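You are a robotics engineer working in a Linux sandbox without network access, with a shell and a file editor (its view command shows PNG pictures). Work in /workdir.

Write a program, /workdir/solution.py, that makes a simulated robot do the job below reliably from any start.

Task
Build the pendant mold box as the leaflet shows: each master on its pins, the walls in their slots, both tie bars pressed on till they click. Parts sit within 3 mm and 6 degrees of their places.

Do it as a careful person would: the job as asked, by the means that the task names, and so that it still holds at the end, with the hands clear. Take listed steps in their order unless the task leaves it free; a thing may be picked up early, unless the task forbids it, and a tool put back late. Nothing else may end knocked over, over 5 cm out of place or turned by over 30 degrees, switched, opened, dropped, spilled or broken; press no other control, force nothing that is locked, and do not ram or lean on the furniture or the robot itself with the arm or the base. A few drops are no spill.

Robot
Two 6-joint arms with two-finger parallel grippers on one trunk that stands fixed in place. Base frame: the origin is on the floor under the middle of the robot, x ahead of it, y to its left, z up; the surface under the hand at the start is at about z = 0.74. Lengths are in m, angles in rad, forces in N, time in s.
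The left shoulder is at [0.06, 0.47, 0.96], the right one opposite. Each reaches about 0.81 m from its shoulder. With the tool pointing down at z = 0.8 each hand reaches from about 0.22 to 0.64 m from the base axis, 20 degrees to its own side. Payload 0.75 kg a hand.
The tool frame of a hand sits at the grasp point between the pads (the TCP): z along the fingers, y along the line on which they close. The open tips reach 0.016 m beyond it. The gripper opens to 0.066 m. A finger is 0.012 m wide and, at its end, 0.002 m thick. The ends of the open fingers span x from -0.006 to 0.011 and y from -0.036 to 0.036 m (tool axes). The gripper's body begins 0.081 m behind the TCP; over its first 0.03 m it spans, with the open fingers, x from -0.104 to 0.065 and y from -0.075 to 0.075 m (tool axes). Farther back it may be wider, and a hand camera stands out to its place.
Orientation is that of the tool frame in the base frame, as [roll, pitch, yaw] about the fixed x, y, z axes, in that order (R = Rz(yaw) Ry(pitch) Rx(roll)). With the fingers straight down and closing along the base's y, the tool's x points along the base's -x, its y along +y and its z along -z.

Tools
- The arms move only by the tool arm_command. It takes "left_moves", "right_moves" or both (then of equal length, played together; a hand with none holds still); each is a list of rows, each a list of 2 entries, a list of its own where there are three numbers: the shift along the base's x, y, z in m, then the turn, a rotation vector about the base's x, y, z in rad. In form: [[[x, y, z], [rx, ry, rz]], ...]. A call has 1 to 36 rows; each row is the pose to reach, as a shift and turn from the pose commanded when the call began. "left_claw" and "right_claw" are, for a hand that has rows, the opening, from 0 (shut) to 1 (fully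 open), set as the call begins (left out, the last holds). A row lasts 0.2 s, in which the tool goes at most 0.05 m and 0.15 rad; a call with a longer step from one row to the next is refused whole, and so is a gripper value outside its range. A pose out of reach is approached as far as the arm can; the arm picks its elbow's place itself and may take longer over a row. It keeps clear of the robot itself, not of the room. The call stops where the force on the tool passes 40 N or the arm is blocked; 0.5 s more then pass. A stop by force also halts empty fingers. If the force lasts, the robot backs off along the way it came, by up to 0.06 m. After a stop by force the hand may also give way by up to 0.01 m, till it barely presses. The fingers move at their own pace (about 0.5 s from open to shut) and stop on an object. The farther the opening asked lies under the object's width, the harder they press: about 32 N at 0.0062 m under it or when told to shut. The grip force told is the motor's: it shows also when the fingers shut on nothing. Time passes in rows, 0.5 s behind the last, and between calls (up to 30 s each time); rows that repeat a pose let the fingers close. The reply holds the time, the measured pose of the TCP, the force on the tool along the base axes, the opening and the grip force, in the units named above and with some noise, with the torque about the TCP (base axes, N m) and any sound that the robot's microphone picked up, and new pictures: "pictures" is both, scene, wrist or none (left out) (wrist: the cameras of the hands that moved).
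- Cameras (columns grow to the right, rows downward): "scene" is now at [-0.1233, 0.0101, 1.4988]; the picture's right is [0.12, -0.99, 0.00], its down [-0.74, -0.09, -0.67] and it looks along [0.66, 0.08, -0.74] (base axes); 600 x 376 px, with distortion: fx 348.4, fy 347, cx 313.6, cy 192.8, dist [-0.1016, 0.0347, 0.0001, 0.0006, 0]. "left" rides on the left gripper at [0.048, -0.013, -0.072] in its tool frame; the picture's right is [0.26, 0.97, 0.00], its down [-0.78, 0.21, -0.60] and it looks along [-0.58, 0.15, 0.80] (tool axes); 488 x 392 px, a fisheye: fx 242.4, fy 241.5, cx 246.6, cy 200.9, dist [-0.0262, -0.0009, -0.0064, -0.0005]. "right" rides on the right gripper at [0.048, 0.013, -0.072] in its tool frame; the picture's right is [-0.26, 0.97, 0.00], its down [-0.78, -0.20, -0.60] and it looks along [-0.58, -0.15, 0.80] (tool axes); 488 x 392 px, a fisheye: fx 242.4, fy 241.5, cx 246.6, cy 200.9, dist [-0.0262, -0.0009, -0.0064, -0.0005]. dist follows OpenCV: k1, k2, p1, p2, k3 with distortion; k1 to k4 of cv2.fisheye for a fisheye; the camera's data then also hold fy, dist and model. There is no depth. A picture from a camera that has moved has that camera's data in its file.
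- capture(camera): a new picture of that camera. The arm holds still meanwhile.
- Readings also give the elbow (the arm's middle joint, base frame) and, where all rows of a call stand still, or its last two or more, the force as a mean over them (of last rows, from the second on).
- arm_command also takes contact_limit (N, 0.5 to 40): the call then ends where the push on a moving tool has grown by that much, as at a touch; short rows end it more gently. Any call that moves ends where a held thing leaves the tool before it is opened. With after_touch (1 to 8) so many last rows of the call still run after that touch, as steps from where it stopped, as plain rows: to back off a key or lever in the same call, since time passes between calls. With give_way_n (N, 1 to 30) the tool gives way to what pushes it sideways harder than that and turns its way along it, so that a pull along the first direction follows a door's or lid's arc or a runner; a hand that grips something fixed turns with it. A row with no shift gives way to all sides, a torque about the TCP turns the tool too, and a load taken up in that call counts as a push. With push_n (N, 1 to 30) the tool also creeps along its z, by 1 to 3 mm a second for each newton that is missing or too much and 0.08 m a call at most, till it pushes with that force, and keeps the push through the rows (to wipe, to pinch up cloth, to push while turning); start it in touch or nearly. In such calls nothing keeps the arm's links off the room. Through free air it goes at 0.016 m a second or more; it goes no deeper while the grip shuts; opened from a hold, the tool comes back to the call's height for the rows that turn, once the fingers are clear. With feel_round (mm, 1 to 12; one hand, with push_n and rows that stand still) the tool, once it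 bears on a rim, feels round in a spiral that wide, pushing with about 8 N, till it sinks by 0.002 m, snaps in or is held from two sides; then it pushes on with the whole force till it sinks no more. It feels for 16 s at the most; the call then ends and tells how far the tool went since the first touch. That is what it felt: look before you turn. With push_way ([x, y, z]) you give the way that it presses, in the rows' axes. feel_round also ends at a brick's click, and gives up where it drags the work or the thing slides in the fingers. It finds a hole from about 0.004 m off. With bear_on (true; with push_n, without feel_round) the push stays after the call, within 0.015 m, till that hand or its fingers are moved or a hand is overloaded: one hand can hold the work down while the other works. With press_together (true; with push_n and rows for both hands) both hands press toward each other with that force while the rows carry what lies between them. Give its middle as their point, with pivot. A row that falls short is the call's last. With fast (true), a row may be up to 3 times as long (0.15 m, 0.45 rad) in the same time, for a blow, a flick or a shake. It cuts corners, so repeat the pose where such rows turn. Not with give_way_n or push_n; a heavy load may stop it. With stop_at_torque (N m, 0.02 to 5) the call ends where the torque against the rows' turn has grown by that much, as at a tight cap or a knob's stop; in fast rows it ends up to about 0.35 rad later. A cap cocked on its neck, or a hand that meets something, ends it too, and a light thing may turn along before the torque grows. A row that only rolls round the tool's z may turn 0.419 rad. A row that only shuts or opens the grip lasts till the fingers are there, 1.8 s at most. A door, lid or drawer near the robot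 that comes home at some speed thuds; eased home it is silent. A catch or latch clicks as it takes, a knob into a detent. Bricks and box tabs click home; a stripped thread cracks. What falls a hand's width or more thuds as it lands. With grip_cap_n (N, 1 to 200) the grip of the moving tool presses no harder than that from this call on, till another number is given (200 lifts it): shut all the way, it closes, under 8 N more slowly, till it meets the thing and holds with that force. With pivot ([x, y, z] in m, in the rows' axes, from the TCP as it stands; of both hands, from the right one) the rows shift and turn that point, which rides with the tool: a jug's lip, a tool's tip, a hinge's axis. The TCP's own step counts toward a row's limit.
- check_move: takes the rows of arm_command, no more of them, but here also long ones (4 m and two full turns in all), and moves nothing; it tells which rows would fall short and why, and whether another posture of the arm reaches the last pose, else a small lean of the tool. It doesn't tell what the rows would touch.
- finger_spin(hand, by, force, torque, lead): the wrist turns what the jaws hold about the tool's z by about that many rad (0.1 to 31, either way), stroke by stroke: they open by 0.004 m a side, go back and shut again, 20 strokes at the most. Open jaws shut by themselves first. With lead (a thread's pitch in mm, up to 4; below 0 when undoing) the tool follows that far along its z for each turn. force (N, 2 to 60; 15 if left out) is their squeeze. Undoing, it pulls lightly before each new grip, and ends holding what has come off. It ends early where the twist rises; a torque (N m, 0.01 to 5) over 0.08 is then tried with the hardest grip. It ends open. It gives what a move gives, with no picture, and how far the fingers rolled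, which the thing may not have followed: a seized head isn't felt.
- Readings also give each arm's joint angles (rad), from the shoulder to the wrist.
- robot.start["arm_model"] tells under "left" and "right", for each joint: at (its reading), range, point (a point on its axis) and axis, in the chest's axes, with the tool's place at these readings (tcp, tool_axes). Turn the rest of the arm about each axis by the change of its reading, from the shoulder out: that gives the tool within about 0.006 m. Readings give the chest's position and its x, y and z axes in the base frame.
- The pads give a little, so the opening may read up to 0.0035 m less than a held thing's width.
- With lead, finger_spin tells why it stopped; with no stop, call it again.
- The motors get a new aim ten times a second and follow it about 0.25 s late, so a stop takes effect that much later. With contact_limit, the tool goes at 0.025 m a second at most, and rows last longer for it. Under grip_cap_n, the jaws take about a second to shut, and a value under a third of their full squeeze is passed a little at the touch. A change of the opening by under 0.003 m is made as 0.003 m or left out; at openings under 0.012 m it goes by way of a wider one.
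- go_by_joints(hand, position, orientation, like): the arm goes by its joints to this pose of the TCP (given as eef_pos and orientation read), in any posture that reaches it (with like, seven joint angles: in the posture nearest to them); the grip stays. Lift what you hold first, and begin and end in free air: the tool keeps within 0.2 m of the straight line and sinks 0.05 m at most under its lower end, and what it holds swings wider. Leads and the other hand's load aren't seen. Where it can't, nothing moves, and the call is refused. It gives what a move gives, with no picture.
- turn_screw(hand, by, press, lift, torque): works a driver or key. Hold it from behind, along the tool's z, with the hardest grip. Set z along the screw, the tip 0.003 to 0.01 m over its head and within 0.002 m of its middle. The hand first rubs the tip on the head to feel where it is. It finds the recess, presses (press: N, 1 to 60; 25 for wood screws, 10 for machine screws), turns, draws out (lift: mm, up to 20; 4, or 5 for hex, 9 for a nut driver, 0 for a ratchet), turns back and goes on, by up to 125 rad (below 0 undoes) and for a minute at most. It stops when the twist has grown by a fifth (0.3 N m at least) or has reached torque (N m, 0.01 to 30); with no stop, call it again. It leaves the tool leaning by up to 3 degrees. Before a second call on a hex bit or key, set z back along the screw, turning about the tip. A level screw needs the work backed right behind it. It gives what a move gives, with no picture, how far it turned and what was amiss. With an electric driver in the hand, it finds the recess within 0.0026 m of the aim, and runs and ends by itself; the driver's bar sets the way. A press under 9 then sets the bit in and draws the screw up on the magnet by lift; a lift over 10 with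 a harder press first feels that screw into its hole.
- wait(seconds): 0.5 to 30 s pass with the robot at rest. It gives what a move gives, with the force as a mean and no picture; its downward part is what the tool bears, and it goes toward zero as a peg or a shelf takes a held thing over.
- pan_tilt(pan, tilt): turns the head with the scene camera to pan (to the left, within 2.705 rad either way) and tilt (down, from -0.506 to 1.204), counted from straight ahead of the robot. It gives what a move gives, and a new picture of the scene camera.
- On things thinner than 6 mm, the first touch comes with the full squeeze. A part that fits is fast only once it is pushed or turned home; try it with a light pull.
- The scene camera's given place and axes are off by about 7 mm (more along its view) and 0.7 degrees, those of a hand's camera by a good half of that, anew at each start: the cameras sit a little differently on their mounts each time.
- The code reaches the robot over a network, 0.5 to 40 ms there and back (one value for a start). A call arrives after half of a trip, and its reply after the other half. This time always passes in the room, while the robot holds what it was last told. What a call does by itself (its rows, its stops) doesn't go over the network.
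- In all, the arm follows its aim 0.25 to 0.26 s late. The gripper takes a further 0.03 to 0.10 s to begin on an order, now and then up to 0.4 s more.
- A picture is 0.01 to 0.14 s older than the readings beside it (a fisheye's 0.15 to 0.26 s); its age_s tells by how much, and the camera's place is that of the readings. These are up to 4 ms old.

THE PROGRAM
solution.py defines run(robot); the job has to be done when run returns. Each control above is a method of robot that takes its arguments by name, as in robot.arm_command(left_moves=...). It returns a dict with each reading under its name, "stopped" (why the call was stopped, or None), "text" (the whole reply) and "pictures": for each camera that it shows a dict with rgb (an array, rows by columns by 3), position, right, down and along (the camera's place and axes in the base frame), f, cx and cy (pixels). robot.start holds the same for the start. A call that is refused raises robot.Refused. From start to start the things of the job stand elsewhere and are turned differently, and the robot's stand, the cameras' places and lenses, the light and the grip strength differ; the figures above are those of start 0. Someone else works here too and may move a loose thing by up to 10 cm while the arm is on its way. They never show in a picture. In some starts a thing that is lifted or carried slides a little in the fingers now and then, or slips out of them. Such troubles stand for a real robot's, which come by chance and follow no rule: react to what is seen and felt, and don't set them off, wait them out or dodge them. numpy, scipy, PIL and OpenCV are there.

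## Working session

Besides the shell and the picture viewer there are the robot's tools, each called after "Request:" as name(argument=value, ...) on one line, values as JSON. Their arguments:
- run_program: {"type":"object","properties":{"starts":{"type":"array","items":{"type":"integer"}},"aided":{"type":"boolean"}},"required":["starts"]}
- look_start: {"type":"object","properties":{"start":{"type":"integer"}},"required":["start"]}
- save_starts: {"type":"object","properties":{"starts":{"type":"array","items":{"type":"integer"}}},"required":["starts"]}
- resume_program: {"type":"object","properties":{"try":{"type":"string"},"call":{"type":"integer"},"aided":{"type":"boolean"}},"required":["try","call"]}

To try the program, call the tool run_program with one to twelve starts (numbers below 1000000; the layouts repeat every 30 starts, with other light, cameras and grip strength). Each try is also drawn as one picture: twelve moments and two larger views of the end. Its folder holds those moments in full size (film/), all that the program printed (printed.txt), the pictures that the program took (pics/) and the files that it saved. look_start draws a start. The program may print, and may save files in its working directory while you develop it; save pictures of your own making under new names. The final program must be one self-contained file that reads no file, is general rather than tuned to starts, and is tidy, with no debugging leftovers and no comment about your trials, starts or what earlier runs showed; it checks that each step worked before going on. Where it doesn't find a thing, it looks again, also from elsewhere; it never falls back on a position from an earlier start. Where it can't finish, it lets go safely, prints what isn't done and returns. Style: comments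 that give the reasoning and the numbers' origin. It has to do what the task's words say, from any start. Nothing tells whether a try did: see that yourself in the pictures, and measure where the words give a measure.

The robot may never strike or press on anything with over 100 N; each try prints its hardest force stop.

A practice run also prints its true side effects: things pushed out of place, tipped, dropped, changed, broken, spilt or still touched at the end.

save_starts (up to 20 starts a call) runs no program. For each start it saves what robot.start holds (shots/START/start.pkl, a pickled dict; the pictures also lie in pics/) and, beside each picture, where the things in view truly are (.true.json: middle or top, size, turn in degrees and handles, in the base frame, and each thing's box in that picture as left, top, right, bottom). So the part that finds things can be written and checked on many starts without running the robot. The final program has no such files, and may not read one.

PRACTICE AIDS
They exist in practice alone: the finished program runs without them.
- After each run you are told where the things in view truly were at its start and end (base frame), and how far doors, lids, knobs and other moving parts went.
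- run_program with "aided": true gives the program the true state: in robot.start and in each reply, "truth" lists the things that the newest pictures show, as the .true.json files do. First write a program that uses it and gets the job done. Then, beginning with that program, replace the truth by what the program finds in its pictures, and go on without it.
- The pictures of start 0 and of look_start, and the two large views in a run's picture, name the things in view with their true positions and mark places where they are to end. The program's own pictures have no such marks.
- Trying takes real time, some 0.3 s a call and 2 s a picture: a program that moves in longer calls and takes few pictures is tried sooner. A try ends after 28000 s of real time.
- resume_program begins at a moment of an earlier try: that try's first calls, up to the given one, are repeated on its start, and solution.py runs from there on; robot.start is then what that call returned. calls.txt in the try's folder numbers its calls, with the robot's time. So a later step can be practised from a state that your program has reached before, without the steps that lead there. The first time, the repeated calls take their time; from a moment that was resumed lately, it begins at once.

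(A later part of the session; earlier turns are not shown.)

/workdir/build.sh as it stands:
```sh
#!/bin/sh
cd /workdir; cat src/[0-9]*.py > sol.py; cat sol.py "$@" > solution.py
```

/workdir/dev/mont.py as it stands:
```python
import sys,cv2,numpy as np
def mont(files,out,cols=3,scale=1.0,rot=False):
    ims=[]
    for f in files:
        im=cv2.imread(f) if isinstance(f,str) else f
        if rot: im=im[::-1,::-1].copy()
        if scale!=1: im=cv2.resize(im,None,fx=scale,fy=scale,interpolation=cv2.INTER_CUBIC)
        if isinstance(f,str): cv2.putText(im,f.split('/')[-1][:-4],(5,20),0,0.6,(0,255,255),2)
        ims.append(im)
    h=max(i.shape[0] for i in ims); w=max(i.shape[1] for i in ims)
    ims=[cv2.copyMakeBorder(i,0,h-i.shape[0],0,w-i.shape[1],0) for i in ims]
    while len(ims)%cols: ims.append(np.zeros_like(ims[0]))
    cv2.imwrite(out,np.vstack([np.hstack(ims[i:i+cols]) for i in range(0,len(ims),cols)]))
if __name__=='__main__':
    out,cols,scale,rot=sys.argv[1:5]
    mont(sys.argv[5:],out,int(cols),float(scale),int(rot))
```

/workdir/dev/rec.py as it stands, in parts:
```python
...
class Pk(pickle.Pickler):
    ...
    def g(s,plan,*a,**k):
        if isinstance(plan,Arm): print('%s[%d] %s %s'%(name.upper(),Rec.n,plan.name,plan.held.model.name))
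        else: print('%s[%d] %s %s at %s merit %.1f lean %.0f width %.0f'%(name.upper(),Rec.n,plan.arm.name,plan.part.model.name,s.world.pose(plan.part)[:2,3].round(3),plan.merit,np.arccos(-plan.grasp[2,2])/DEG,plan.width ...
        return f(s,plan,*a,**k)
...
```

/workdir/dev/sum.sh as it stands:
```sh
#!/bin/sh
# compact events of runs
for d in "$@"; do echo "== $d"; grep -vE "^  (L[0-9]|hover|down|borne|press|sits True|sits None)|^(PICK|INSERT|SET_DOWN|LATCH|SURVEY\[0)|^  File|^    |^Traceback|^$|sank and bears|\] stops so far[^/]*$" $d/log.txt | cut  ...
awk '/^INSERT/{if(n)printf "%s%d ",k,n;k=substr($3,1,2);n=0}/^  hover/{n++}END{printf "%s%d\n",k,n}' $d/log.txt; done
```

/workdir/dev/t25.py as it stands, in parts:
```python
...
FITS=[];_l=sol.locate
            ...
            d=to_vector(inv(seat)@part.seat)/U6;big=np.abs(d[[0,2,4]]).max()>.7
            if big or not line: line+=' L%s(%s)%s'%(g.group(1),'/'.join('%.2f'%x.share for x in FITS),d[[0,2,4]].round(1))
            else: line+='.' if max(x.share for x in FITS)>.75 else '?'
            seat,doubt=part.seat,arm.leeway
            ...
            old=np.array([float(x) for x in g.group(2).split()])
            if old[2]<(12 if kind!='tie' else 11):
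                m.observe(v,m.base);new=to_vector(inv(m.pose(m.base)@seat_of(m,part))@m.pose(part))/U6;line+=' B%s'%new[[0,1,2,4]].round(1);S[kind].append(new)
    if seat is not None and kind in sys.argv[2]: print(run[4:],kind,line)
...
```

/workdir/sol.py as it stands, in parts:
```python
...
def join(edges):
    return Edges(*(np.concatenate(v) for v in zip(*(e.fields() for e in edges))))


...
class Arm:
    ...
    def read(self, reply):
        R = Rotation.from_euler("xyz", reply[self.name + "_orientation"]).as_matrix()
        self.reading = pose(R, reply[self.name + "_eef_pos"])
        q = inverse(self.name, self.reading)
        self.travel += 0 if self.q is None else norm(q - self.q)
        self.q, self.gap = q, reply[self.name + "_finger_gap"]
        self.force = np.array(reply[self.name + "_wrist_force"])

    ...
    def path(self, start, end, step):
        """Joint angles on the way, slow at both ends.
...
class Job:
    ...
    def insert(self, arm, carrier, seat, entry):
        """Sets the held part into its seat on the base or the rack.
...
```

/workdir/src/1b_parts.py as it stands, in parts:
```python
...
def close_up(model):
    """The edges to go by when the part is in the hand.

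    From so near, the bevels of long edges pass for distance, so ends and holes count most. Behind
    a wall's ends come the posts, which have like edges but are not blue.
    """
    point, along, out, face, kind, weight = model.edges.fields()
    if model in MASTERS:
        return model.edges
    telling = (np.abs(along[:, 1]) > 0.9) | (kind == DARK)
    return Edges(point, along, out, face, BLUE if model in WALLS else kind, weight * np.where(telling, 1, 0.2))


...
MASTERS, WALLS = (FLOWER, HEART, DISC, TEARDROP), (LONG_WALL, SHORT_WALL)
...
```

Request:
run_program(starts=[6,7,8,10,11,13,14,15,16,17,18,19])

```text
start 6: the program ran to its end; ended at 540 s after 284 calls; force stops 0; side effects: mb back is still touched; picture: runs/019_start6/film.png
truly, at the start (base frame, m): mold box base middle [0.484, 0.067, 0.776], turned 73.0 degrees; heart master middle [0.499, -0.242, 0.746], turned 143.0 degrees; flower master middle [0.521, -0.127, 0.745], turned 58.0 degrees; teardrop master middle [0.277, -0.283, 0.746], turned -8.0 degrees; disc master middle [0.319, -0.21, 0.746], turned -113.0 degrees; long mold wall middle [0.262, 0.266, 0.77], turned -76.0 degrees; short mold wall middle [0.311, 0.278, 0.77], turned -76.0 degrees; long mold wall middle [0.359, 0.29, 0.77], turned -76.0 degrees; short mold wall middle [0.408, 0.302, 0.77], turned -76.0 degrees; tie bar middle [0.269, 0.068, 0.747], turned 94.0 degrees; tie bar middle [0.325, -0.081, 0.747], turned -177.0 degrees; wall rack middle [0.335, 0.284, 0.749], turned -76.0 degrees
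truly, at the end (base frame, m): mold box base middle [0.459, 0.099, 0.776], turned 80.0 degrees; heart master middle [0.431, 0.071, 0.762], turned 81.0 degrees; flower master middle [0.441, 0.136, 0.762], turned 80.0 degrees; teardrop master middle [0.476, 0.063, 0.762], turned 80.0 degrees; disc master middle [0.488, 0.128, 0.762], turned -100.0 degrees; long mold wall middle [0.311, 0.443, 1.028], turned 1.0 degrees; short mold wall middle [0.311, 0.278, 0.77], turned -76.0 degrees; long mold wall middle [0.513, 0.09, 0.778], turned 80.0 degrees; short mold wall middle [0.408, 0.302, 0.77], turned -76.0 degrees; tie bar middle [0.269, 0.068, 0.747], turned 94.0 degrees; tie bar middle [0.325, -0.081, 0.747], turned -177.0 degrees; wall rack middle [0.335, 0.284, 0.749], turned -76.0 degrees
END placed 5 calls 284 looks 84 real 804s cpu 83s

start 7: the program ran to its end; ended at 719 s after 404 calls; force stops 0; side effects: none; picture: runs/019_start7/film.png
truly, at the start (base frame, m): mold box base middle [0.606, 0.156, 0.776], turned -81.0 degrees; heart master middle [0.459, 0.171, 0.746], turned 122.0 degrees; flower master middle [0.325, -0.075, 0.746], turned -169.0 degrees; teardrop master middle [0.342, 0.065, 0.746], turned -173.0 degrees; disc master middle [0.406, 0.073, 0.746], turned 87.0 degrees; long mold wall middle [0.336, 0.389, 0.77], turned -94.0 degrees; short mold wall middle [0.386, 0.386, 0.77], turned -94.0 degrees; long mold wall middle [0.436, 0.383, 0.77], turned -94.0 degrees; short mold wall middle [0.486, 0.38, 0.77], turned -94.0 degrees; tie bar middle [0.479, -0.114, 0.747], turned -161.0 degrees; tie bar middle [0.603, -0.063, 0.747], turned -133.0 degrees; wall rack middle [0.411, 0.385, 0.749], turned -94.0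 degrees
truly, at the end (base frame, m): mold box base middle [0.577, 0.177, 0.776], turned -80.0 degrees; heart master middle [0.595, 0.213, 0.762], turned -81.0 degrees; flower master middle [0.607, 0.148, 0.762], turned -80.0 degrees; teardrop master middle [0.549, 0.205, 0.762], turned -80.0 degrees; disc master middle [0.559, 0.14, 0.762], turned 100.0 degrees; long mold wall middle [0.523, 0.168, 0.778], turned 100.0 degrees; short mold wall middle [0.59, 0.103, 0.778], turned -171.0 degrees; long mold wall middle [0.632, 0.187, 0.778], turned 100.0 degrees; tie bar middle [0.59, 0.1, 0.808], turned -80.0 degrees; tie bar middle [0.564, 0.254, 0.808], turned 99.0 degrees; wall rack middle [0.409, 0.385, 0.749], turned -94.0 degrees
END placed 10 calls 404 looks 107 real 1024s cpu 110s

start 8: the program ran to its end; ended at 823 s after 457 calls; force stops 0; side effects: none; picture: runs/019_start8/film.png
truly, at the start (base frame, m): mold box base middle [0.544, 0.034, 0.776], turned -78.0 degrees; heart master middle [0.391, -0.067, 0.746], turned -124.0 degrees; flower master middle [0.274, -0.259, 0.746], turned 45.0 degrees; teardrop master middle [0.273, -0.052, 0.746], turned 3.0 degrees; disc master middle [0.601, -0.108, 0.746], turned -179.0 degrees; long mold wall middle [0.272, 0.286, 0.77], turned -108.0 degrees; short mold wall middle [0.319, 0.271, 0.77], turned -108.0 degrees; long mold wall middle [0.367, 0.255, 0.77], turned -108.0 degrees; short mold wall middle [0.414, 0.24, 0.77], turned -108.0 degrees; tie bar middle [0.389, 0.043, 0.747], turned -27.0 degrees; tie bar middle [0.467, -0.239, 0.747], turned 66.0 degrees; wall rack middle [0.343, 0.263, 0.749], turned -108.0 degrees
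truly, at the end (base frame, m): mold box base middle [0.504, 0.086, 0.776], turned -91.0 degrees; heart master middle [0.527, 0.118, 0.762], turned -91.0 degrees; flower master middle [0.528, 0.052, 0.762], turned 89.0 degrees; teardrop master middle [0.481, 0.119, 0.762], turned -90.0 degrees; disc master middle [0.479, 0.053, 0.762], turned -91.0 degrees; long mold wall middle [0.559, 0.085, 0.778], turned -91.0 degrees; short mold wall middle [0.503, 0.01, 0.778], turned 179.0 degrees; long mold wall middle [0.449, 0.086, 0.778], turned 89.0 degrees; short mold wall middle [0.505, 0.16, 0.778], turned 179.0 degrees; tie bar middle [0.505, 0.164, 0.808], turned 89.0 degrees; tie bar middle [0.503, 0.008, 0.808], turned -91.0 degrees; wall rack middle [0.34, 0.264, 0.749], turned -108.0 degrees
END placed 10 calls 457 looks 131 real 1148s cpu 122s

start 10: the program ran to its end; ended at 937 s after 549 calls; force stops 0; side effects: none; picture: runs/019_start10/film.png
truly, at the start (base frame, m): mold box base middle [0.469, -0.059, 0.776], turned 33.0 degrees; heart master middle [0.196, -0.318, 0.746], turned -75.0 degrees; flower master middle [0.292, 0.05, 0.745], turned 164.0 degrees; teardrop master middle [0.239, -0.121, 0.746], turned -145.0 degrees; disc master middle [0.23, 0.009, 0.746], turned 162.0 degrees; long mold wall middle [0.244, 0.202, 0.77], turned -108.0 degrees; short mold wall middle [0.291, 0.186, 0.77], turned -108.0 degrees; long mold wall middle [0.339, 0.171, 0.77], turned -108.0 degrees; short mold wall middle [0.386, 0.155, 0.77], turned -108.0 degrees; tie bar middle [0.344, -0.267, 0.747], turned -118.0 degrees; tie bar middle [0.504, -0.253, 0.747], turned -41.0 degrees; wall rack middle [0.315, 0.178, 0.749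], turned -108.0 degrees
truly, at the end (base frame, m): mold box base middle [0.339, -0.017, 0.776], turned -1.0 degrees; heart master middle [0.307, 0.006, 0.762], turned 0.0 degrees; flower master middle [0.372, 0.006, 0.762], turned 179.0 degrees; teardrop master middle [0.306, -0.04, 0.762], turned -1.0 degrees; disc master middle [0.371, -0.042, 0.762], turned -1.0 degrees; long mold wall middle [0.338, -0.073, 0.778], turned -1.0 degrees; short mold wall middle [0.414, -0.019, 0.778], turned 89.0 degrees; long mold wall middle [0.34, 0.038, 0.778], turned -1.0 degrees; short mold wall middle [0.264, -0.015, 0.778], turned 89.0 degrees; tie bar middle [0.261, -0.016, 0.808], turned 179.0 degrees; tie bar middle [0.417, -0.019, 0.808], turned -1.0 degrees; wall rack middle [0.31, 0.181, 0.749], turned -108.0 degrees
END placed 10 calls 549 looks 139 real 1335s cpu 145s

start 11: the program ran to its end; ended at 336 s after 198 calls; force stops 0; side effects: mb disc is still touched; picture: runs/019_start11/film.png
truly, at the start (base frame, m): mold box base middle [0.41, 0.018, 0.776], turned 92.0 degrees; heart master middle [0.275, -0.194, 0.746], turned -176.0 degrees; flower master middle [0.269, -0.068, 0.746], turned 177.0 degrees; teardrop master middle [0.532, -0.191, 0.746], turned 58.0 degrees; disc master middle [0.534, -0.079, 0.746], turned 124.0 degrees; long mold wall middle [0.284, 0.181, 0.77], turned -68.0 degrees; short mold wall middle [0.33, 0.2, 0.77], turned -68.0 degrees; long mold wall middle [0.376, 0.218, 0.77], turned -68.0 degrees; short mold wall middle [0.423, 0.237, 0.77], turned -68.0 degrees; tie bar middle [0.329, -0.31, 0.747], turned -88.0 degrees; tie bar middle [0.443, -0.172, 0.747], turned -4.0 degrees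; wall rack middle [0.353, 0.209, 0.749], turned -68.0 degrees; pendant mold box leaflet middle [0.729, 0.001, 0.873], turned -88.0 degrees
truly, at the end (base frame, m): mold box base middle [0.41, 0.024, 0.776], turned 88.0 degrees; heart master middle [0.386, -0.008, 0.762], turned 88.0 degrees; flower master middle [0.387, 0.058, 0.762], turned 88.0 degrees; teardrop master middle [0.532, -0.191, 0.746], turned 58.0 degrees; disc master middle [0.297, -0.443, 1.037], turned -128.0 degrees; long mold wall middle [0.284, 0.181, 0.77], turned -68.0 degrees; short mold wall middle [0.33, 0.2, 0.77], turned -68.0 degrees; long mold wall middle [0.376, 0.218, 0.77], turned -68.0 degrees; short mold wall middle [0.423, 0.237, 0.77], turned -68.0 degrees; tie bar middle [0.329, -0.31, 0.747], turned -88.0 degrees; tie bar middle [0.443, -0.172, 0.747], turned -4.0 degrees; wall rack middle [0.353, 0.209, 0.749], turned -68.0 degrees
END placed 2 calls 198 looks 55 real 541s cpu 41s

start 13: the program ran to its end; ended at 839 s after 485 calls; force stops 0; side effects: none; picture: runs/019_start13/film.png
truly, at the start (base frame, m): mold box base middle [0.528, 0.101, 0.776], turned 67.0 degrees; heart master middle [0.294, 0.016, 0.746], turned 103.0 degrees; flower master middle [0.583, -0.146, 0.745], turned 141.0 degrees; teardrop master middle [0.306, -0.089, 0.746], turned 23.0 degrees; disc master middle [0.366, 0.025, 0.746], turned 103.0 degrees; long mold wall middle [0.303, 0.322, 0.77], turned -96.0 degrees; short mold wall middle [0.353, 0.317, 0.77], turned -96.0 degrees; long mold wall middle [0.403, 0.312, 0.77], turned -96.0 degrees; short mold wall middle [0.452, 0.306, 0.77], turned -96.0 degrees; tie bar middle [0.578, -0.074,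 0.747], turned 101.0 degrees; tie bar middle [0.374, -0.208, 0.747], turned 104.0 degrees; wall rack middle [0.378, 0.314, 0.749], turned -96.0 degrees
truly, at the end (base frame, m): mold box base middle [0.492, 0.129, 0.776], turned 85.0 degrees; heart master middle [0.466, 0.098, 0.762], turned 85.0 degrees; flower master middle [0.471, 0.164, 0.762], turned 86.0 degrees; teardrop master middle [0.512, 0.094, 0.762], turned 85.0 degrees; disc master middle [0.519, 0.16, 0.762], turned 85.0 degrees; long mold wall middle [0.437, 0.134, 0.778], turned -95.0 degrees; short mold wall middle [0.499, 0.204, 0.778], turned 175.0 degrees; long mold wall middle [0.547, 0.124, 0.778], turned 85.0 degrees; short mold wall middle [0.485, 0.055, 0.778], turned 175.0 degrees; tie bar middle [0.485, 0.052, 0.808], turned 85.0 degrees; tie bar middle [0.498, 0.207, 0.808], turned -95.0 degrees; wall rack middle [0.372, 0.315, 0.749], turned -96.0 degrees
END placed 10 calls 485 looks 137 real 1174s cpu 125s

start 14: the program ran to its end; ended at 376 s after 203 calls; force stops 0; side effects: mb back is still touched; picture: runs/019_start14/film.png
truly, at the start (base frame, m): mold box base middle [0.515, 0.111, 0.776], turned 105.0 degrees; heart master middle [0.354, 0.229, 0.746], turned -93.0 degrees; flower master middle [0.256, 0.186, 0.745], turned -164.0 degrees; teardrop master middle [0.345, 0.075, 0.746], turned -15.0 degrees; disc master middle [0.249, 0.057, 0.746], turned -162.0 degrees; long mold wall middle [0.267, 0.31, 0.77], turned -68.0 degrees; short mold wall middle [0.314, 0.329, 0.77], turned -68.0 degrees; long mold wall middle [0.36, 0.348, 0.77], turned -68.0 degrees; short mold wall middle [0.406, 0.367, 0.77], turned -68.0 degrees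; tie bar middle [0.399, -0.117, 0.747], turned -1.0 degrees; tie bar middle [0.569, -0.1, 0.747], turned 179.0 degrees; wall rack middle [0.337, 0.339, 0.749], turned -68.0 degrees
truly, at the end (base frame, m): mold box base middle [0.493, 0.13, 0.776], turned 98.0 degrees; heart master middle [0.476, 0.094, 0.762], turned 98.0 degrees; flower master middle [0.465, 0.159, 0.762], turned 98.0 degrees; teardrop master middle [0.521, 0.1, 0.762], turned 98.0 degrees; disc master middle [0.513, 0.166, 0.762], turned 97.0 degrees; long mold wall middle [0.315, 0.44, 1.022], turned -1.0 degrees; short mold wall middle [0.313, 0.329, 0.77], turned -68.0 degrees; long mold wall middle [0.548, 0.137, 0.778], turned 98.0 degrees; short mold wall middle [0.406, 0.367, 0.77], turned -68.0 degrees; tie bar middle [0.399, -0.117, 0.747], turned -1.0 degrees; tie bar middle [0.569, -0.1, 0.747], turned 179.0 degrees; wall rack middle [0.336, 0.339, 0.749], turned -68.0 degrees
END placed 5 calls 203 looks 64 real 595s cpu 73s

start 15: the program ran to its end; ended at 817 s after 465 calls; force stops 0; side effects: none; picture: runs/019_start15/film.png
truly, at the start (base frame, m): mold box base middle [0.511, 0.092, 0.776], turned -67.0 degrees; heart master middle [0.256, -0.024, 0.746], turned -147.0 degrees; flower master middle [0.378, -0.239, 0.746], turned 122.0 degrees; teardrop master middle [0.291, -0.086, 0.746], turned 8.0 degrees; disc master middle [0.354, -0.009, 0.746], turned 79.0 degrees; long mold wall middle [0.353, 0.307, 0.77], turned -81.0 degrees; short mold wall middle [0.402, 0.314, 0.77], turned -81.0 degrees; long mold wall middle [0.452, 0.322, 0.77], turned -81.0 degrees; short mold wall middle [0.501, 0.33, 0.77], turned -81.0 degrees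; tie bar middle [0.408, -0.123, 0.747], turned -5.0 degrees; tie bar middle [0.518, -0.143, 0.747], turned -119.0 degrees; wall rack middle [0.427, 0.318, 0.749], turned -81.0 degrees
truly, at the end (base frame, m): mold box base middle [0.483, 0.116, 0.776], turned -82.0 degrees; heart master middle [0.502, 0.152, 0.762], turned -83.0 degrees; flower master middle [0.512, 0.087, 0.762], turned 97.0 degrees; teardrop master middle [0.456, 0.146, 0.762], turned -82.0 degrees; disc master middle [0.464, 0.08, 0.762], turned 98.0 degrees; long mold wall middle [0.538, 0.123, 0.778], turned 98.0 degrees; short mold wall middle [0.494, 0.042, 0.778], turned -172.0 degrees; long mold wall middle [0.429, 0.11, 0.778], turned -82.0 degrees; short mold wall middle [0.474, 0.19, 0.778], turned 8.0 degrees; tie bar middle [0.473, 0.194, 0.808], turned -83.0 degrees; tie bar middle [0.494, 0.039, 0.808], turned -82.0 degrees; wall rack middle [0.423, 0.318, 0.749], turned -81.0 degrees
END placed 10 calls 465 looks 133 real 1152s cpu 115s

start 16: the program ran to its end; ended at 391 s after 195 calls; force stops 0; side effects: mb back is still touched; picture: runs/019_start16/film.png
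truly, at the start (base frame, m): mold box base middle [0.347, 0.072, 0.776], turned 179.0 degrees; heart master middle [0.197, 0.178, 0.746], turned 90.0 degrees; flower master middle [0.383, -0.166, 0.746], turned 161.0 degrees; teardrop master middle [0.232, -0.053, 0.746], turned -110.0 degrees; disc master middle [0.246, -0.167, 0.746], turned 56.0 degrees; long mold wall middle [0.309, 0.238, 0.77], turned -87.0 degrees; short mold wall middle [0.359, 0.241, 0.77], turned -87.0 degrees; long mold wall middle [0.409, 0.243, 0.77], turned -87.0 degrees; short mold wall middle [0.459, 0.246, 0.77], turned -87.0 degrees; tie bar middle [0.493, -0.195, 0.747], turned -149.0 degrees; tie bar middle [0.506, 0.09, 0.747], turned -150.0 degrees; wall rack middle [0.384, 0.242, 0.749], turned -87.0 degrees; pendant mold box leaflet middle [0.71, 0.041, 0.873], turned -85.0 degrees
truly, at the end (base frame, m): mold box base middle [0.347, 0.072, 0.776], turned 180.0 degrees; heart master middle [0.38, 0.049, 0.762], turned 179.0 degrees; flower master middle [0.314, 0.049, 0.762], turned 180.0 degrees; teardrop master middle [0.38, 0.095, 0.762], turned 180.0 degrees; disc master middle [0.314, 0.096, 0.762], turned -1.0 degrees; long mold wall middle [0.323, 0.437, 1.025], turned 0.0 degrees; short mold wall middle [0.358, 0.241, 0.77], turned -87.0 degrees; long mold wall middle [0.347, 0.017, 0.778], turned 180.0 degrees; short mold wall middle [0.458, 0.246, 0.77], turned -87.0 degrees; tie bar middle [0.493, -0.195, 0.747], turned -149.0 degrees; tie bar middle [0.506, 0.09, 0.747], turned -150.0 degrees; wall rack middle [0.383, 0.242, 0.749], turned -87.0 degrees
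END placed 5 calls 195 looks 61 real 628s cpu 76s

start 17: the program ran to its end; ended at 519 s after 259 calls; force stops 0; side effects: mb back is still touched; picture: runs/019_start17/film.png
truly, at the start (base frame, m): mold box base middle [0.507, 0.021, 0.776], turned -143.0 degrees; heart master middle [0.368, -0.234, 0.746], turned -94.0 degrees; flower master middle [0.569, -0.143, 0.746], turned -85.0 degrees; teardrop master middle [0.64, -0.172, 0.746], turned -44.0 degrees; disc master middle [0.31, -0.217, 0.746], turned 149.0 degrees; long mold wall middle [0.305, 0.204, 0.77], turned -74.0 degrees; short mold wall middle [0.353, 0.218, 0.77], turned -74.0 degrees; long mold wall middle [0.401, 0.231, 0.77], turned -74.0 degrees; short mold wall middle [0.449, 0.245, 0.77], turned -74.0 degrees; tie bar middle [0.266, 0.05, 0.747], turned 148.0 degrees; tie bar middle [0.595, -0.276, 0.747], turned 93.0 degrees; wall rack middle [0.377, 0.224, 0.749], turned -74.0 degrees
truly, at the end (base frame, m): mold box base middle [0.461, 0.062, 0.776], turned -170.0 degrees; heart master middle [0.498, 0.045, 0.762], turned -170.0 degrees; flower master middle [0.434, 0.032, 0.762], turned 11.0 degrees; teardrop master middle [0.489, 0.091, 0.762], turned -170.0 degrees; disc master middle [0.425, 0.079, 0.762], turned 10.0 degrees; long mold wall middle [0.32, 0.44, 1.029], turned 0.0 degrees; short mold wall middle [0.353, 0.218, 0.77], turned -74.0 degrees; long mold wall middle [0.472, 0.007, 0.778], turned -170.0 degrees; short mold wall middle [0.449, 0.245, 0.77], turned -74.0 degrees; tie bar middle [0.266, 0.05, 0.747], turned 148.0 degrees; tie bar middle [0.595, -0.276, 0.747], turned 93.0 degrees; wall rack middle [0.377, 0.224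, 0.749], turned -74.0 degrees
END placed 5 calls 259 looks 73 real 769s cpu 91s

start 18: the program ran to its end; ended at 733 s after 409 calls; force stops 0; side effects: none; picture: runs/019_start18/film.png
truly, at the start (base frame, m): mold box base middle [0.469, -0.032, 0.776], turned 90.0 degrees; heart master middle [0.356, -0.312, 0.746], turned -70.0 degrees; flower master middle [0.458, -0.275, 0.746], turned -159.0 degrees; teardrop master middle [0.271, -0.164, 0.746], turned 54.0 degrees; disc master middle [0.311, -0.098, 0.746], turned 77.0 degrees; long mold wall middle [0.289, 0.174, 0.77], turned -103.0 degrees; short mold wall middle [0.337, 0.163, 0.77], turned -103.0 degrees; long mold wall middle [0.386, 0.151, 0.77], turned -103.0 degrees; short mold wall middle [0.434, 0.139, 0.77], turned -103.0 degrees; tie bar middle [0.483, -0.205, 0.747], turned 101.0 degrees; tie bar middle [0.221, -0.281, 0.747], turned 143.0 degrees; wall rack middle [0.362, 0.157, 0.749], turned -103.0 degrees
truly, at the end (base frame, m): mold box base middle [0.469, -0.032, 0.776], turned 90.0 degrees; heart master middle [0.446, -0.064, 0.762], turned 90.0 degrees; flower master middle [0.445, 0.001, 0.762], turned 90.0 degrees; teardrop master middle [0.492, -0.065, 0.762], turned 89.0 degrees; disc master middle [0.494, 0.001, 0.762], turned 89.0 degrees; long mold wall middle [0.524, -0.032, 0.778], turned -90.0 degrees; short mold wall middle [0.469, -0.107, 0.778], turned 180.0 degrees; long mold wall middle [0.415, -0.032, 0.778], turned 90.0 degrees; short mold wall middle [0.47, 0.043, 0.778], turned 180.0 degrees; tie bar middle [0.469, -0.11, 0.808], turned -90.0 degrees; tie bar middle [0.47, 0.046, 0.808], turned -90.0 degrees; wall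 rack middle [0.36, 0.158, 0.749], turned -103.0 degrees
END placed 10 calls 409 looks 115 real 1088s cpu 138s

start 19: the program ran to its end; ended at 408 s after 216 calls; force stops 0; side effects: mb left is still touched; picture: runs/019_start19/film.png
truly, at the start (base frame, m): mold box base middle [0.482, -0.061, 0.776], turned 130.0 degrees; heart master middle [0.313, -0.11, 0.746], turned 0.0 degrees; flower master middle [0.262, -0.312, 0.745], turned -154.0 degrees; teardrop master middle [0.483, -0.33, 0.746], turned -17.0 degrees; disc master middle [0.262, -0.017, 0.746], turned -6.0 degrees; long mold wall middle [0.276, 0.156, 0.77], turned -85.0 degrees; short mold wall middle [0.326, 0.16, 0.77], turned -85.0 degrees; long mold wall middle [0.376, 0.164, 0.77], turned -85.0 degrees; short mold wall middle [0.426, 0.168, 0.77], turned -85.0 degrees; tie bar middle [0.337, -0.338, 0.747], turned -174.0 degrees; tie bar middle [0.587, -0.332, 0.747], turned 8.0 degrees; wall rack middle [0.351, 0.162, 0.749], turned -85.0 degrees
truly, at the end (base frame, m): mold box base middle [0.451, -0.06, 0.776], turned 123.0 degrees; heart master middle [0.45, -0.101, 0.762], turned 123.0 degrees; flower master middle [0.414, -0.045, 0.762], turned 123.0 degrees; teardrop master middle [0.489, -0.075, 0.762], turned 123.0 degrees; disc master middle [0.454, -0.019, 0.762], turned -57.0 degrees; long mold wall middle [0.405, -0.089, 0.778], turned 123.0 degrees; short mold wall middle [0.325, 0.162, 0.877], turned -86.0 degrees; long mold wall middle [0.498, -0.031, 0.778], turned 123.0 degrees; short mold wall middle [0.424, 0.168, 0.77], turned -86.0 degrees; tie bar middle [0.337, -0.338, 0.747], turned -174.0 degrees; tie bar middle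 [0.587, -0.332, 0.747], turned 8.0 degrees; wall rack middle [0.349, 0.162, 0.749], turned -86.0 degrees
~~~~~~~~~~^^^^^^^^^^^^^^^^^^^^^^^^^^
  File "solution.py", line 812, in follow
    raise Trouble("a pose is out of the %s arm's reach" % self.name)
sol.Trouble: a pose is out of the right arm's reach

END placed 6 calls 216 looks 65 real 636s cpu 76s
```

```bash
cd /workdir; W=130 dev/sum.sh runs/019_start{6,11,14,16,17,19}
```

```text
== runs/019_start6
DRAG[13] left base at [0.487 0.063] merit 1.4 lean 0 width 20
TROUBLE[271] the long wall was not where it was expected
DELIVER[271] left long wall
TROUBLE[273] the long wall was not where it was expected
DELIVER[273] left long wall
TROUBLE[275] the long wall was not where it was expected
DELIVER[275] left long wall
TROUBLE[277] the long wall was not where it was expected
DELIVER[277] left long wall
TROUBLE[279] the long wall was not where it was expected
DELIVER[279] left long wall
TROUBLE[281] the long wall was not where it was expected
DELIVER[281] left long wall
TROUBLE[283] the long wall was not where it was expected
fl1 he4 di1 te1 lo1 lo0
== runs/019_start11
DRAG[13] left base at [0.408 0.017] merit 1.2 lean 0 width 20
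TROUBLE[173] the disc master was not where it was expected
DELIVER[174] right disc master
TROUBLE[179] the disc master was not where it was expected
DELIVER[179] right disc master
TROUBLE[182] the disc master was not where it was expected
DELIVER[182] right disc master
TROUBLE[184] the disc master was not where it was expected
DELIVER[184] right disc master
TROUBLE[189] the disc master was not where it was expected
DELIVER[189] right disc master
TROUBLE[191] the disc master was not where it was expected
DELIVER[191] right disc master
TROUBLE[196] the disc master was not where it was expected
fl1 he1 di6 di0
== runs/019_start14
DRAG[13] left base at [0.519 0.109] merit 1.5 lean 0 width 20
TROUBLE[175] the long wall was not where it was expected
DELIVER[175] left long wall
TROUBLE[177] the long wall was not where it was expected
DELIVER[177] left long wall
TROUBLE[179] the long wall was not where it was expected
DELIVER[179] left long wall
TROUBLE[181] the long wall was not where it was expected
DELIVER[181] left long wall
TROUBLE[188] the long wall was not where it was expected
DELIVER[189] left long wall
TROUBLE[193] the long wall was not where it was expected
DELIVER[194] left long wall
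TROUBLE[202] the long wall was not where it was expected
fl1 he1 di1 te1 lo1 lo0
== runs/019_start16
SURVEY[139] ['rack']
TROUBLE[181] the long wall was not where it was expected
DELIVER[181] left long wall
TROUBLE[183] the long wall was not where it was expected
DELIVER[183] left long wall
TROUBLE[185] the long wall was not where it was expected
DELIVER[185] left long wall
TROUBLE[187] the long wall was not where it was expected
DELIVER[187] left long wall
TROUBLE[189] the long wall was not where it was expected
DELIVER[189] left long wall
TROUBLE[191] the long wall was not where it was expected
DELIVER[191] left long wall
TROUBLE[193] the long wall was not where it was expected
L41[135] LOST rack n149 sh0.57 m4 d[-0.;fl1 he1 di1 te1 lo1 lo0
== runs/019_start17
DRAG[13] left base at [0.506 0.018] merit 0.0 lean 9 width 20
DRAG[27] right base at [0.466 0.056] merit 1.4 lean 0 width 20
TROUBLE[139] the fingers missed the teardrop master
TROUBLE[143] the teardrop master has been moved
TROUBLE[241] the long wall was not where it was expected
DELIVER[242] left long wall
TROUBLE[248] the long wall was not where it was expected
DELIVER[249] left long wall
TROUBLE[251] the long wall was not where it was expected
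DELIVER[251] left long wall
TROUBLE[253] the long wall was not where it was expected
DELIVER[253] left long wall
TROUBLE[257] the long wall was not where it was expected
L39[143] LOST teard n12 sh0.10 m0 d[ 2.2;fl1 he1 di1 te1 lo1 lo0
== runs/019_start19
DRAG[13] right base at [ 0.481 -0.058] merit 1.4 lean 0 width 20
DRAG[25] right base at [ 0.465 -0.056] merit 1.6 lean 0 width 20
TROUBLE[122] the teardrop master has been moved
TROUBLE[216] a pose is out of the right arm's reach
DELIVER[216] right short wall
TROUBLE[216] a pose is out of the right arm's reach
DELIVER[216] right short wall
TROUBLE[216] a pose is out of the right arm's reach
DELIVER[216] right short wall
TROUBLE[216] a pose is out of the right arm's reach
DELIVER[216] right short wall
TROUBLE[216] a pose is out of the right arm's reach
DELIVER[216] right short wall
TROUBLE[216] a pose is out of the right arm's reach
TROUBLE[216] a pose is out of the right arm's reach
sol.Trouble: a pose is out of the right arm's reach
L38[122] LOST teard n6 sh0.06 m1 d[-1.4 ;fl1 he1 di1 te1 lo1 lo1 sh0
```

```bash
cd /workdir; for s in 6 14 16 17; do grep -B3 -m1 "TROUBLE.*long wall" runs/019_start$s/log.txt | cut -c1-140; done; grep -B6 -m1 "TROUBLE.*disc" runs/019_start11/log.txt | cut -c1-160
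python - <<'E'
import re,sys;sys.path.insert(0,'dev')
from mont import mont
fs=[]
for s,k in ((6,'long wall'),(14,'long wall'),(16,'long wall'),(17,'long wall'),(11,'disc')):
    t=open(f'runs/019_start{s}/log.txt').read();i=re.search('TROUBLE.*'+k,t).start();n=int(re.findall(r'  L(\d+)\[',t[:i])[-1]);fs.append(f'runs/019_start{s}/look{n:03d}.jpg')
mont(fs,'v/a.png',3,.62)
E
```

```text
  L77[268] l 0.8s seen:lo,ra | held long  sh0.84/0.36 d[-1.7 -0.   0.3  0.3 -0.  -0.1]
INSERT[268] left long wall
  L78[271] l 1.5s seen:ba,ti | held long  sh0.47/0.48/0.47 d[ 0.  0.  0.  0. -0.  0.] | base n440 sh0.78 m8 d[ 4.7 -1.   0.2 -0.4  0.4 -0.3]
TROUBLE[271] the long wall was not where it was expected
  L52[172] l 0.1s seen:lo,ra | held long  sh0.93 d[ 0.7  0.   0.2  0.2 -0.  -0.1]
INSERT[172] left long wall
  L53[175] l 1.9s seen:ba | held long  sh0.39/0.38/0.37 d[ 0.  0.  0. -0.  0.  0.] | base n526 sh0.80 m7 d[-0.1  1.3 -0.3 -0.7  0.4 -0.3]
TROUBLE[175] the long wall was not where it was expected
  L54[179] l 0.1s seen:lo,ra | held long  sh0.94 d[ 0.8 -0.1 -0.2 -0.2  0.  -0. ]
INSERT[179] left long wall
  L55[181] l 1.2s seen:ba,ra,ti | held long  sh0.38/0.37/0.36 d[ 0.  0.  0. -0. -0.  0.] | base n457 sh0.88 m13 d[ 0.  -0.2  0.3  1.1  0.8 -
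TROUBLE[181] the long wall was not where it was expected
  L64[237] l 1.4s seen:ba,lo,ra | held long  sh0.77/0.82/0.85 d[ 0.2  0.  -0.  -0.   0.  -0. ] | base n428 sh0.84 m5 d[-0.2  0.4  0.7  0.6  
  L65[239] l 1.1s seen:ba,lo,ra | held long  sh0.75/0.81/0.84 d[-0.1  0.   0.   0.  -0.  -0. ] | base n423 sh0.84 m6 d[-0.5 -0.9 -1.   0.3  
  L66[241] l 1.0s seen:ba,ra | held long  sh0.37/0.52/0.59 d[ 0.  0.  0. -0.  0.  0.] | base n459 sh0.85 m3 d[ 1.   0.2 -0.3  0.3  0.1 -0.1]
TROUBLE[241] the long wall was not where it was expected
  down[164] [ 0.7  0.7  4.8  0.2 -0.2 -0.1] lag4.8 F[-1. -2.  3.] gap33.0
  down[165] [ 1.1  0.7  4.7  0.1 -0.4 -0.1] lag8.7 F[-3. -5.  7.] gap33.0
  L47[166] r 0.2s seen:ba,di | held disc  sh0.87 d[-0.1 -0.   0.2  0.1 -0.  -0. ] | base n416 sh0.92 m3 d[ 0.4 -1.   0.3 -0.2  0.   0.1]
  borne[166] [ 0.1  0.3  4.5  0.  -0.1 -0.1] lag8.7 F[-3. -5.  7.] gap33.0
  L48[168] r 0.4s seen:ba,di,ra | held disc  sh0.21/0.86 d[-0.6 -0.   0.   1.8  1.5  0. ] | base n433 sh0.91 m0 d[ 0.1  0.   0.1 -0.1  0.   0.1]
  L49[173] r 0.1s seen:ba | held disc  sh0.00/0.00/0.00 d[ 0.  0.  0. -0.  0.  0.] | base n415 sh0.92 m0 d[-0.3  0.   0.1 -0.   0.1 -0. ]
TROUBLE[173] the disc master was not where it was expected
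```

View /workdir/v/a.png

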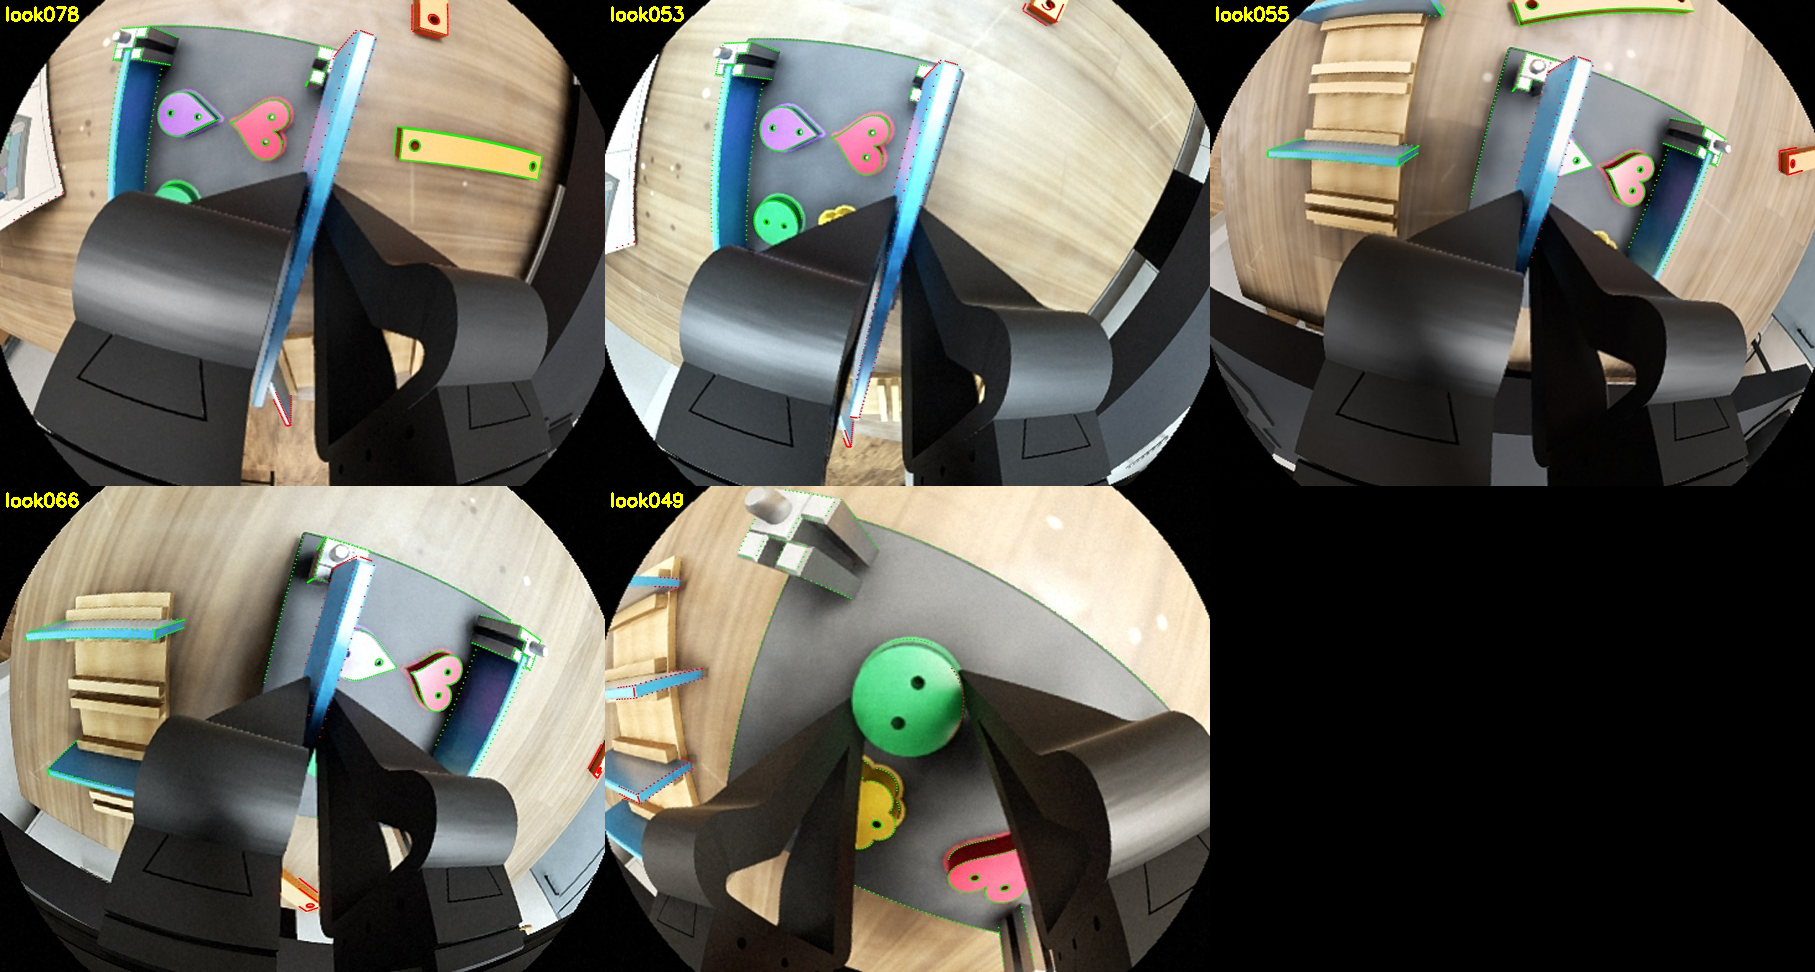

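```bash
cd /workdir; python - <<'E'
s=open('src/1b_parts.py').read()
s=s.replace("BLUE if model in WALLS else kind","kind")
open('src/1b_parts.py','w').write(s)
s=open('dev/t25.py').read()
s=s.replace("if big or not line: line+=' L%s(%s)%s'%(g.group(1),'/'.join('%.2f'%x.share for x in FITS),d[[0,2,4]].round(1))","if big or not line: line+=' L%s(%s)[%.1f %.1f %.1f]'%(g.group(1),'/'.join('%.0f'%(100*x.share) for x in FITS),*d[[0,2,4]])")
s=s.replace("line+=' B%s'%new[[0,1,2,4]].round(1)","line+=' B[%.1f %.1f %.1f %.1f]'%tuple(new[[0,1,2,4]])")
s=s.replace("if old[2]<(12 if kind!='tie' else 11):","if old[2]<11 and kind not in 'long short':")
s=s.replace("else: line+='.' if max(x.share for x in FITS)>.75 else '?'","else: line+='.' if max(x.share for x in FITS)>.7 else '?'")
open('dev/t25.py','w').write(s)
E
./build.sh dev/rec.py; (python dev/t25.py '01[89]' long 2>&1 | cut -c1-230 > /tmp/a.txt & python dev/t25.py '01[89]' short 2>&1 | cut -c1-230 > /tmp/b.txt; wait); cat /tmp/a.txt /tmp/b.txt | sed 's/^start//'
```

```text
1 long  L49(87)[0.1 -0.2 -0.0].....
1 long  L59(100)[0.2 0.2 -0.0]....
2 long  L64(98)[0.7 0.0 0.0]....
2 long  L73(97)[0.6 -0.1 0.0].. L76(36/95)[1.0 -0.8 -2.1]..... L83(20/93)[-2.3 2.1 5.1].....
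3 long  L53(78/77)[-0.4 0.0 -0.0].....
3 long  L63(98)[-0.4 -0.1 -0.0]....
4 long  L63(86)[-0.3 0.3 0.0]......
4 long  L74(94)[0.6 -0.3 0.0] L75(29/95)[-2.2 -1.8 4.6]....
5 long  L60(91)[0.7 -0.8 -0.0]....
5 long  L69(84/83)[-0.1 1.4 -0.1]..... L75(51/91)[1.7 1.7 -3.9].. L78(53/95)[2.2 2.0 -4.6].. L81(23/91)[2.2 2.3 -5.5]... L85(69/89)[1.0 0.9 -2.1] L87(63/93)[-0.9 -0.7 1.8].. L90(55/76/81)[2.8 2.7 -6.5]. L92(44/45/89)[-2.6 10.
5 long  L98(93)[-1.4 1.4 -0.1].... L103(65/91)[1.1 0.7 -1.7].. L106(63/97)[1.0 0.8 -2.2]. L108(21/89)[2.8 2.2 -5.6].. L111(67/91)[0.5 0.4 -1.0]
10 long  L63(89)[0.2 0.1 0.0].....
10 long  L71(92)[1.0 -0.1 0.0]....
10 long  L82(67/61/78)[0.7 -0.2 -0.0]....
13 long  L54(95)[-0.2 -0.1 0.0]........... L66(73/88)[-1.2 1.0 2.4].
13 long  L71(93)[0.2 -0.1 -0.0]....
14 long  L44(93)[-1.0 0.2 -0.0]....
14 long  L52(97)[0.7 0.2 -0.0] L53(65/90)[0.9 0.1 -0.4]...........
15 long  L55(80/80)[0.3 0.1 0.0]... L59(46/93)[-3.3 3.2 7.6]...
15 long  L66(96)[-0.3 0.0 0.0]..... L72(16/93)[2.4 -1.8 -4.8]..
16 long  L46(99)[0.2 0.0 0.0]....
16 long  L54(98)[0.7 -0.3 0.0].......
17 long  L55(94)[-0.2 -0.0 0.0]....
17 long  L63(95)[0.0 -0.2 0.0].. L66(37/84)[-3.2 -2.6 6.7].... L71(42/91)[1.7 1.6 -3.5]. L73(50/88)[-1.4 -1.3 3.1]
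18 long  L49(85)[0.0 -0.2 0.0]...............
18 long  L68(83/81)[-0.5 -0.1 0.0]....
19 long  L49(91)[-0.2 0.0 0.0]....
19 long  L57(90)[-0.7 0.5 -0.0]....
6 long  L69(83/78)[-0.2 0.1 -0.0]....
6 long  L77(96)[-1.7 0.3 -0.0].......
7 long  L48(88)[-0.2 0.1 -0.0] L49(36/68/86)[3.0 -2.2 -5.6]......
7 long  L59(86)[-0.4 -0.1 -0.0] L60(42/81)[1.8 -1.5 -3.7]...
8 long  L62(91)[-0.4 0.2 0.0]...... L69(35/82)[-3.3 3.1 6.7].. L72(33/81)[-3.2 3.1 6.7]....
8 long  L80(86)[-0.4 -0.6 -0.0]...... L87(73/94)[1.7 1.4 -3.2] L88(25/85)[2.2 1.7 -3.9]...
1 short  L68(93)[-0.1 0.2 -0.0]....
1 short  L77(86)[-1.6 -0.4 -0.1]....
2 short  L94(99)[-1.6 -0.2 -0.0]....
2 short  L103(97)[1.0 -0.1 0.0] L104(65/83)[-1.0 0.2 2.4].. L107(36/76/88)[-1.6 0.4 4.6]
3 short  L72(89)[0.8 -0.3 -0.0]....
3 short  L81(97)[-0.3 -0.1 0.0]....
4 short  L84(94)[0.1 -0.0 0.0].....
4 short  L94(97)[-0.5 0.1 -0.0].. L97(58/70/92)[4.0 -0.3 -2.3]. L99(28/75/94)[-4.2 0.8 9.9] L100(26/84)[2.8 0.0 -6.3] L101(41/84)[2.0 -0.0 -4.3] L102(49/59/95)[-4.2 0.0 3.2]. L104(35/96)[-2.3 0.5 5.2]...
5 short  L116(88)[0.9 -1.6 -0.0]....
5 short  L125(92)[0.2 0.2 0.0]... L129(68/95)[0.6 -0.0 -1.1]...
10 short  L90(90)[-1.1 0.2 -0.0]......... L100(38/90)[-2.8 0.5 5.7]...
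10 short  L107(99)[0.2 0.0 -0.0]..........
13 short  L79(91)[-0.5 -0.1 0.0].........
13 short  L92(97)[-0.2 0.1 -0.0]........
15 short  L78(90)[0.6 0.1 -0.0]... L82(36/90)[-0.7 0.0 1.5]....
15 short  L90(98)[-0.8 0.1 -0.0] L91(61/81)[0.3 -0.1 -1.2].. L94(59/60/88)[8.7 -0.3 -7.5] L95(56/82)[-2.2 0.1 5.3]..
18 short  L76(85/82)[-0.7 0.6 -0.0]....
18 short  L84(79/80)[-0.2 -0.2 -0.0]....
19 short  L65(90)[1.7 -1.5 0.0]
7 short  L67(92)[-0.5 -0.1 -0.0]....
7 short  L75(98)[-0.4 -0.1 -0.0].....
8 short  L95(91)[-0.3 0.0 0.0]....
8 short  L103(97)[-0.3 -0.1 0.0]....
```

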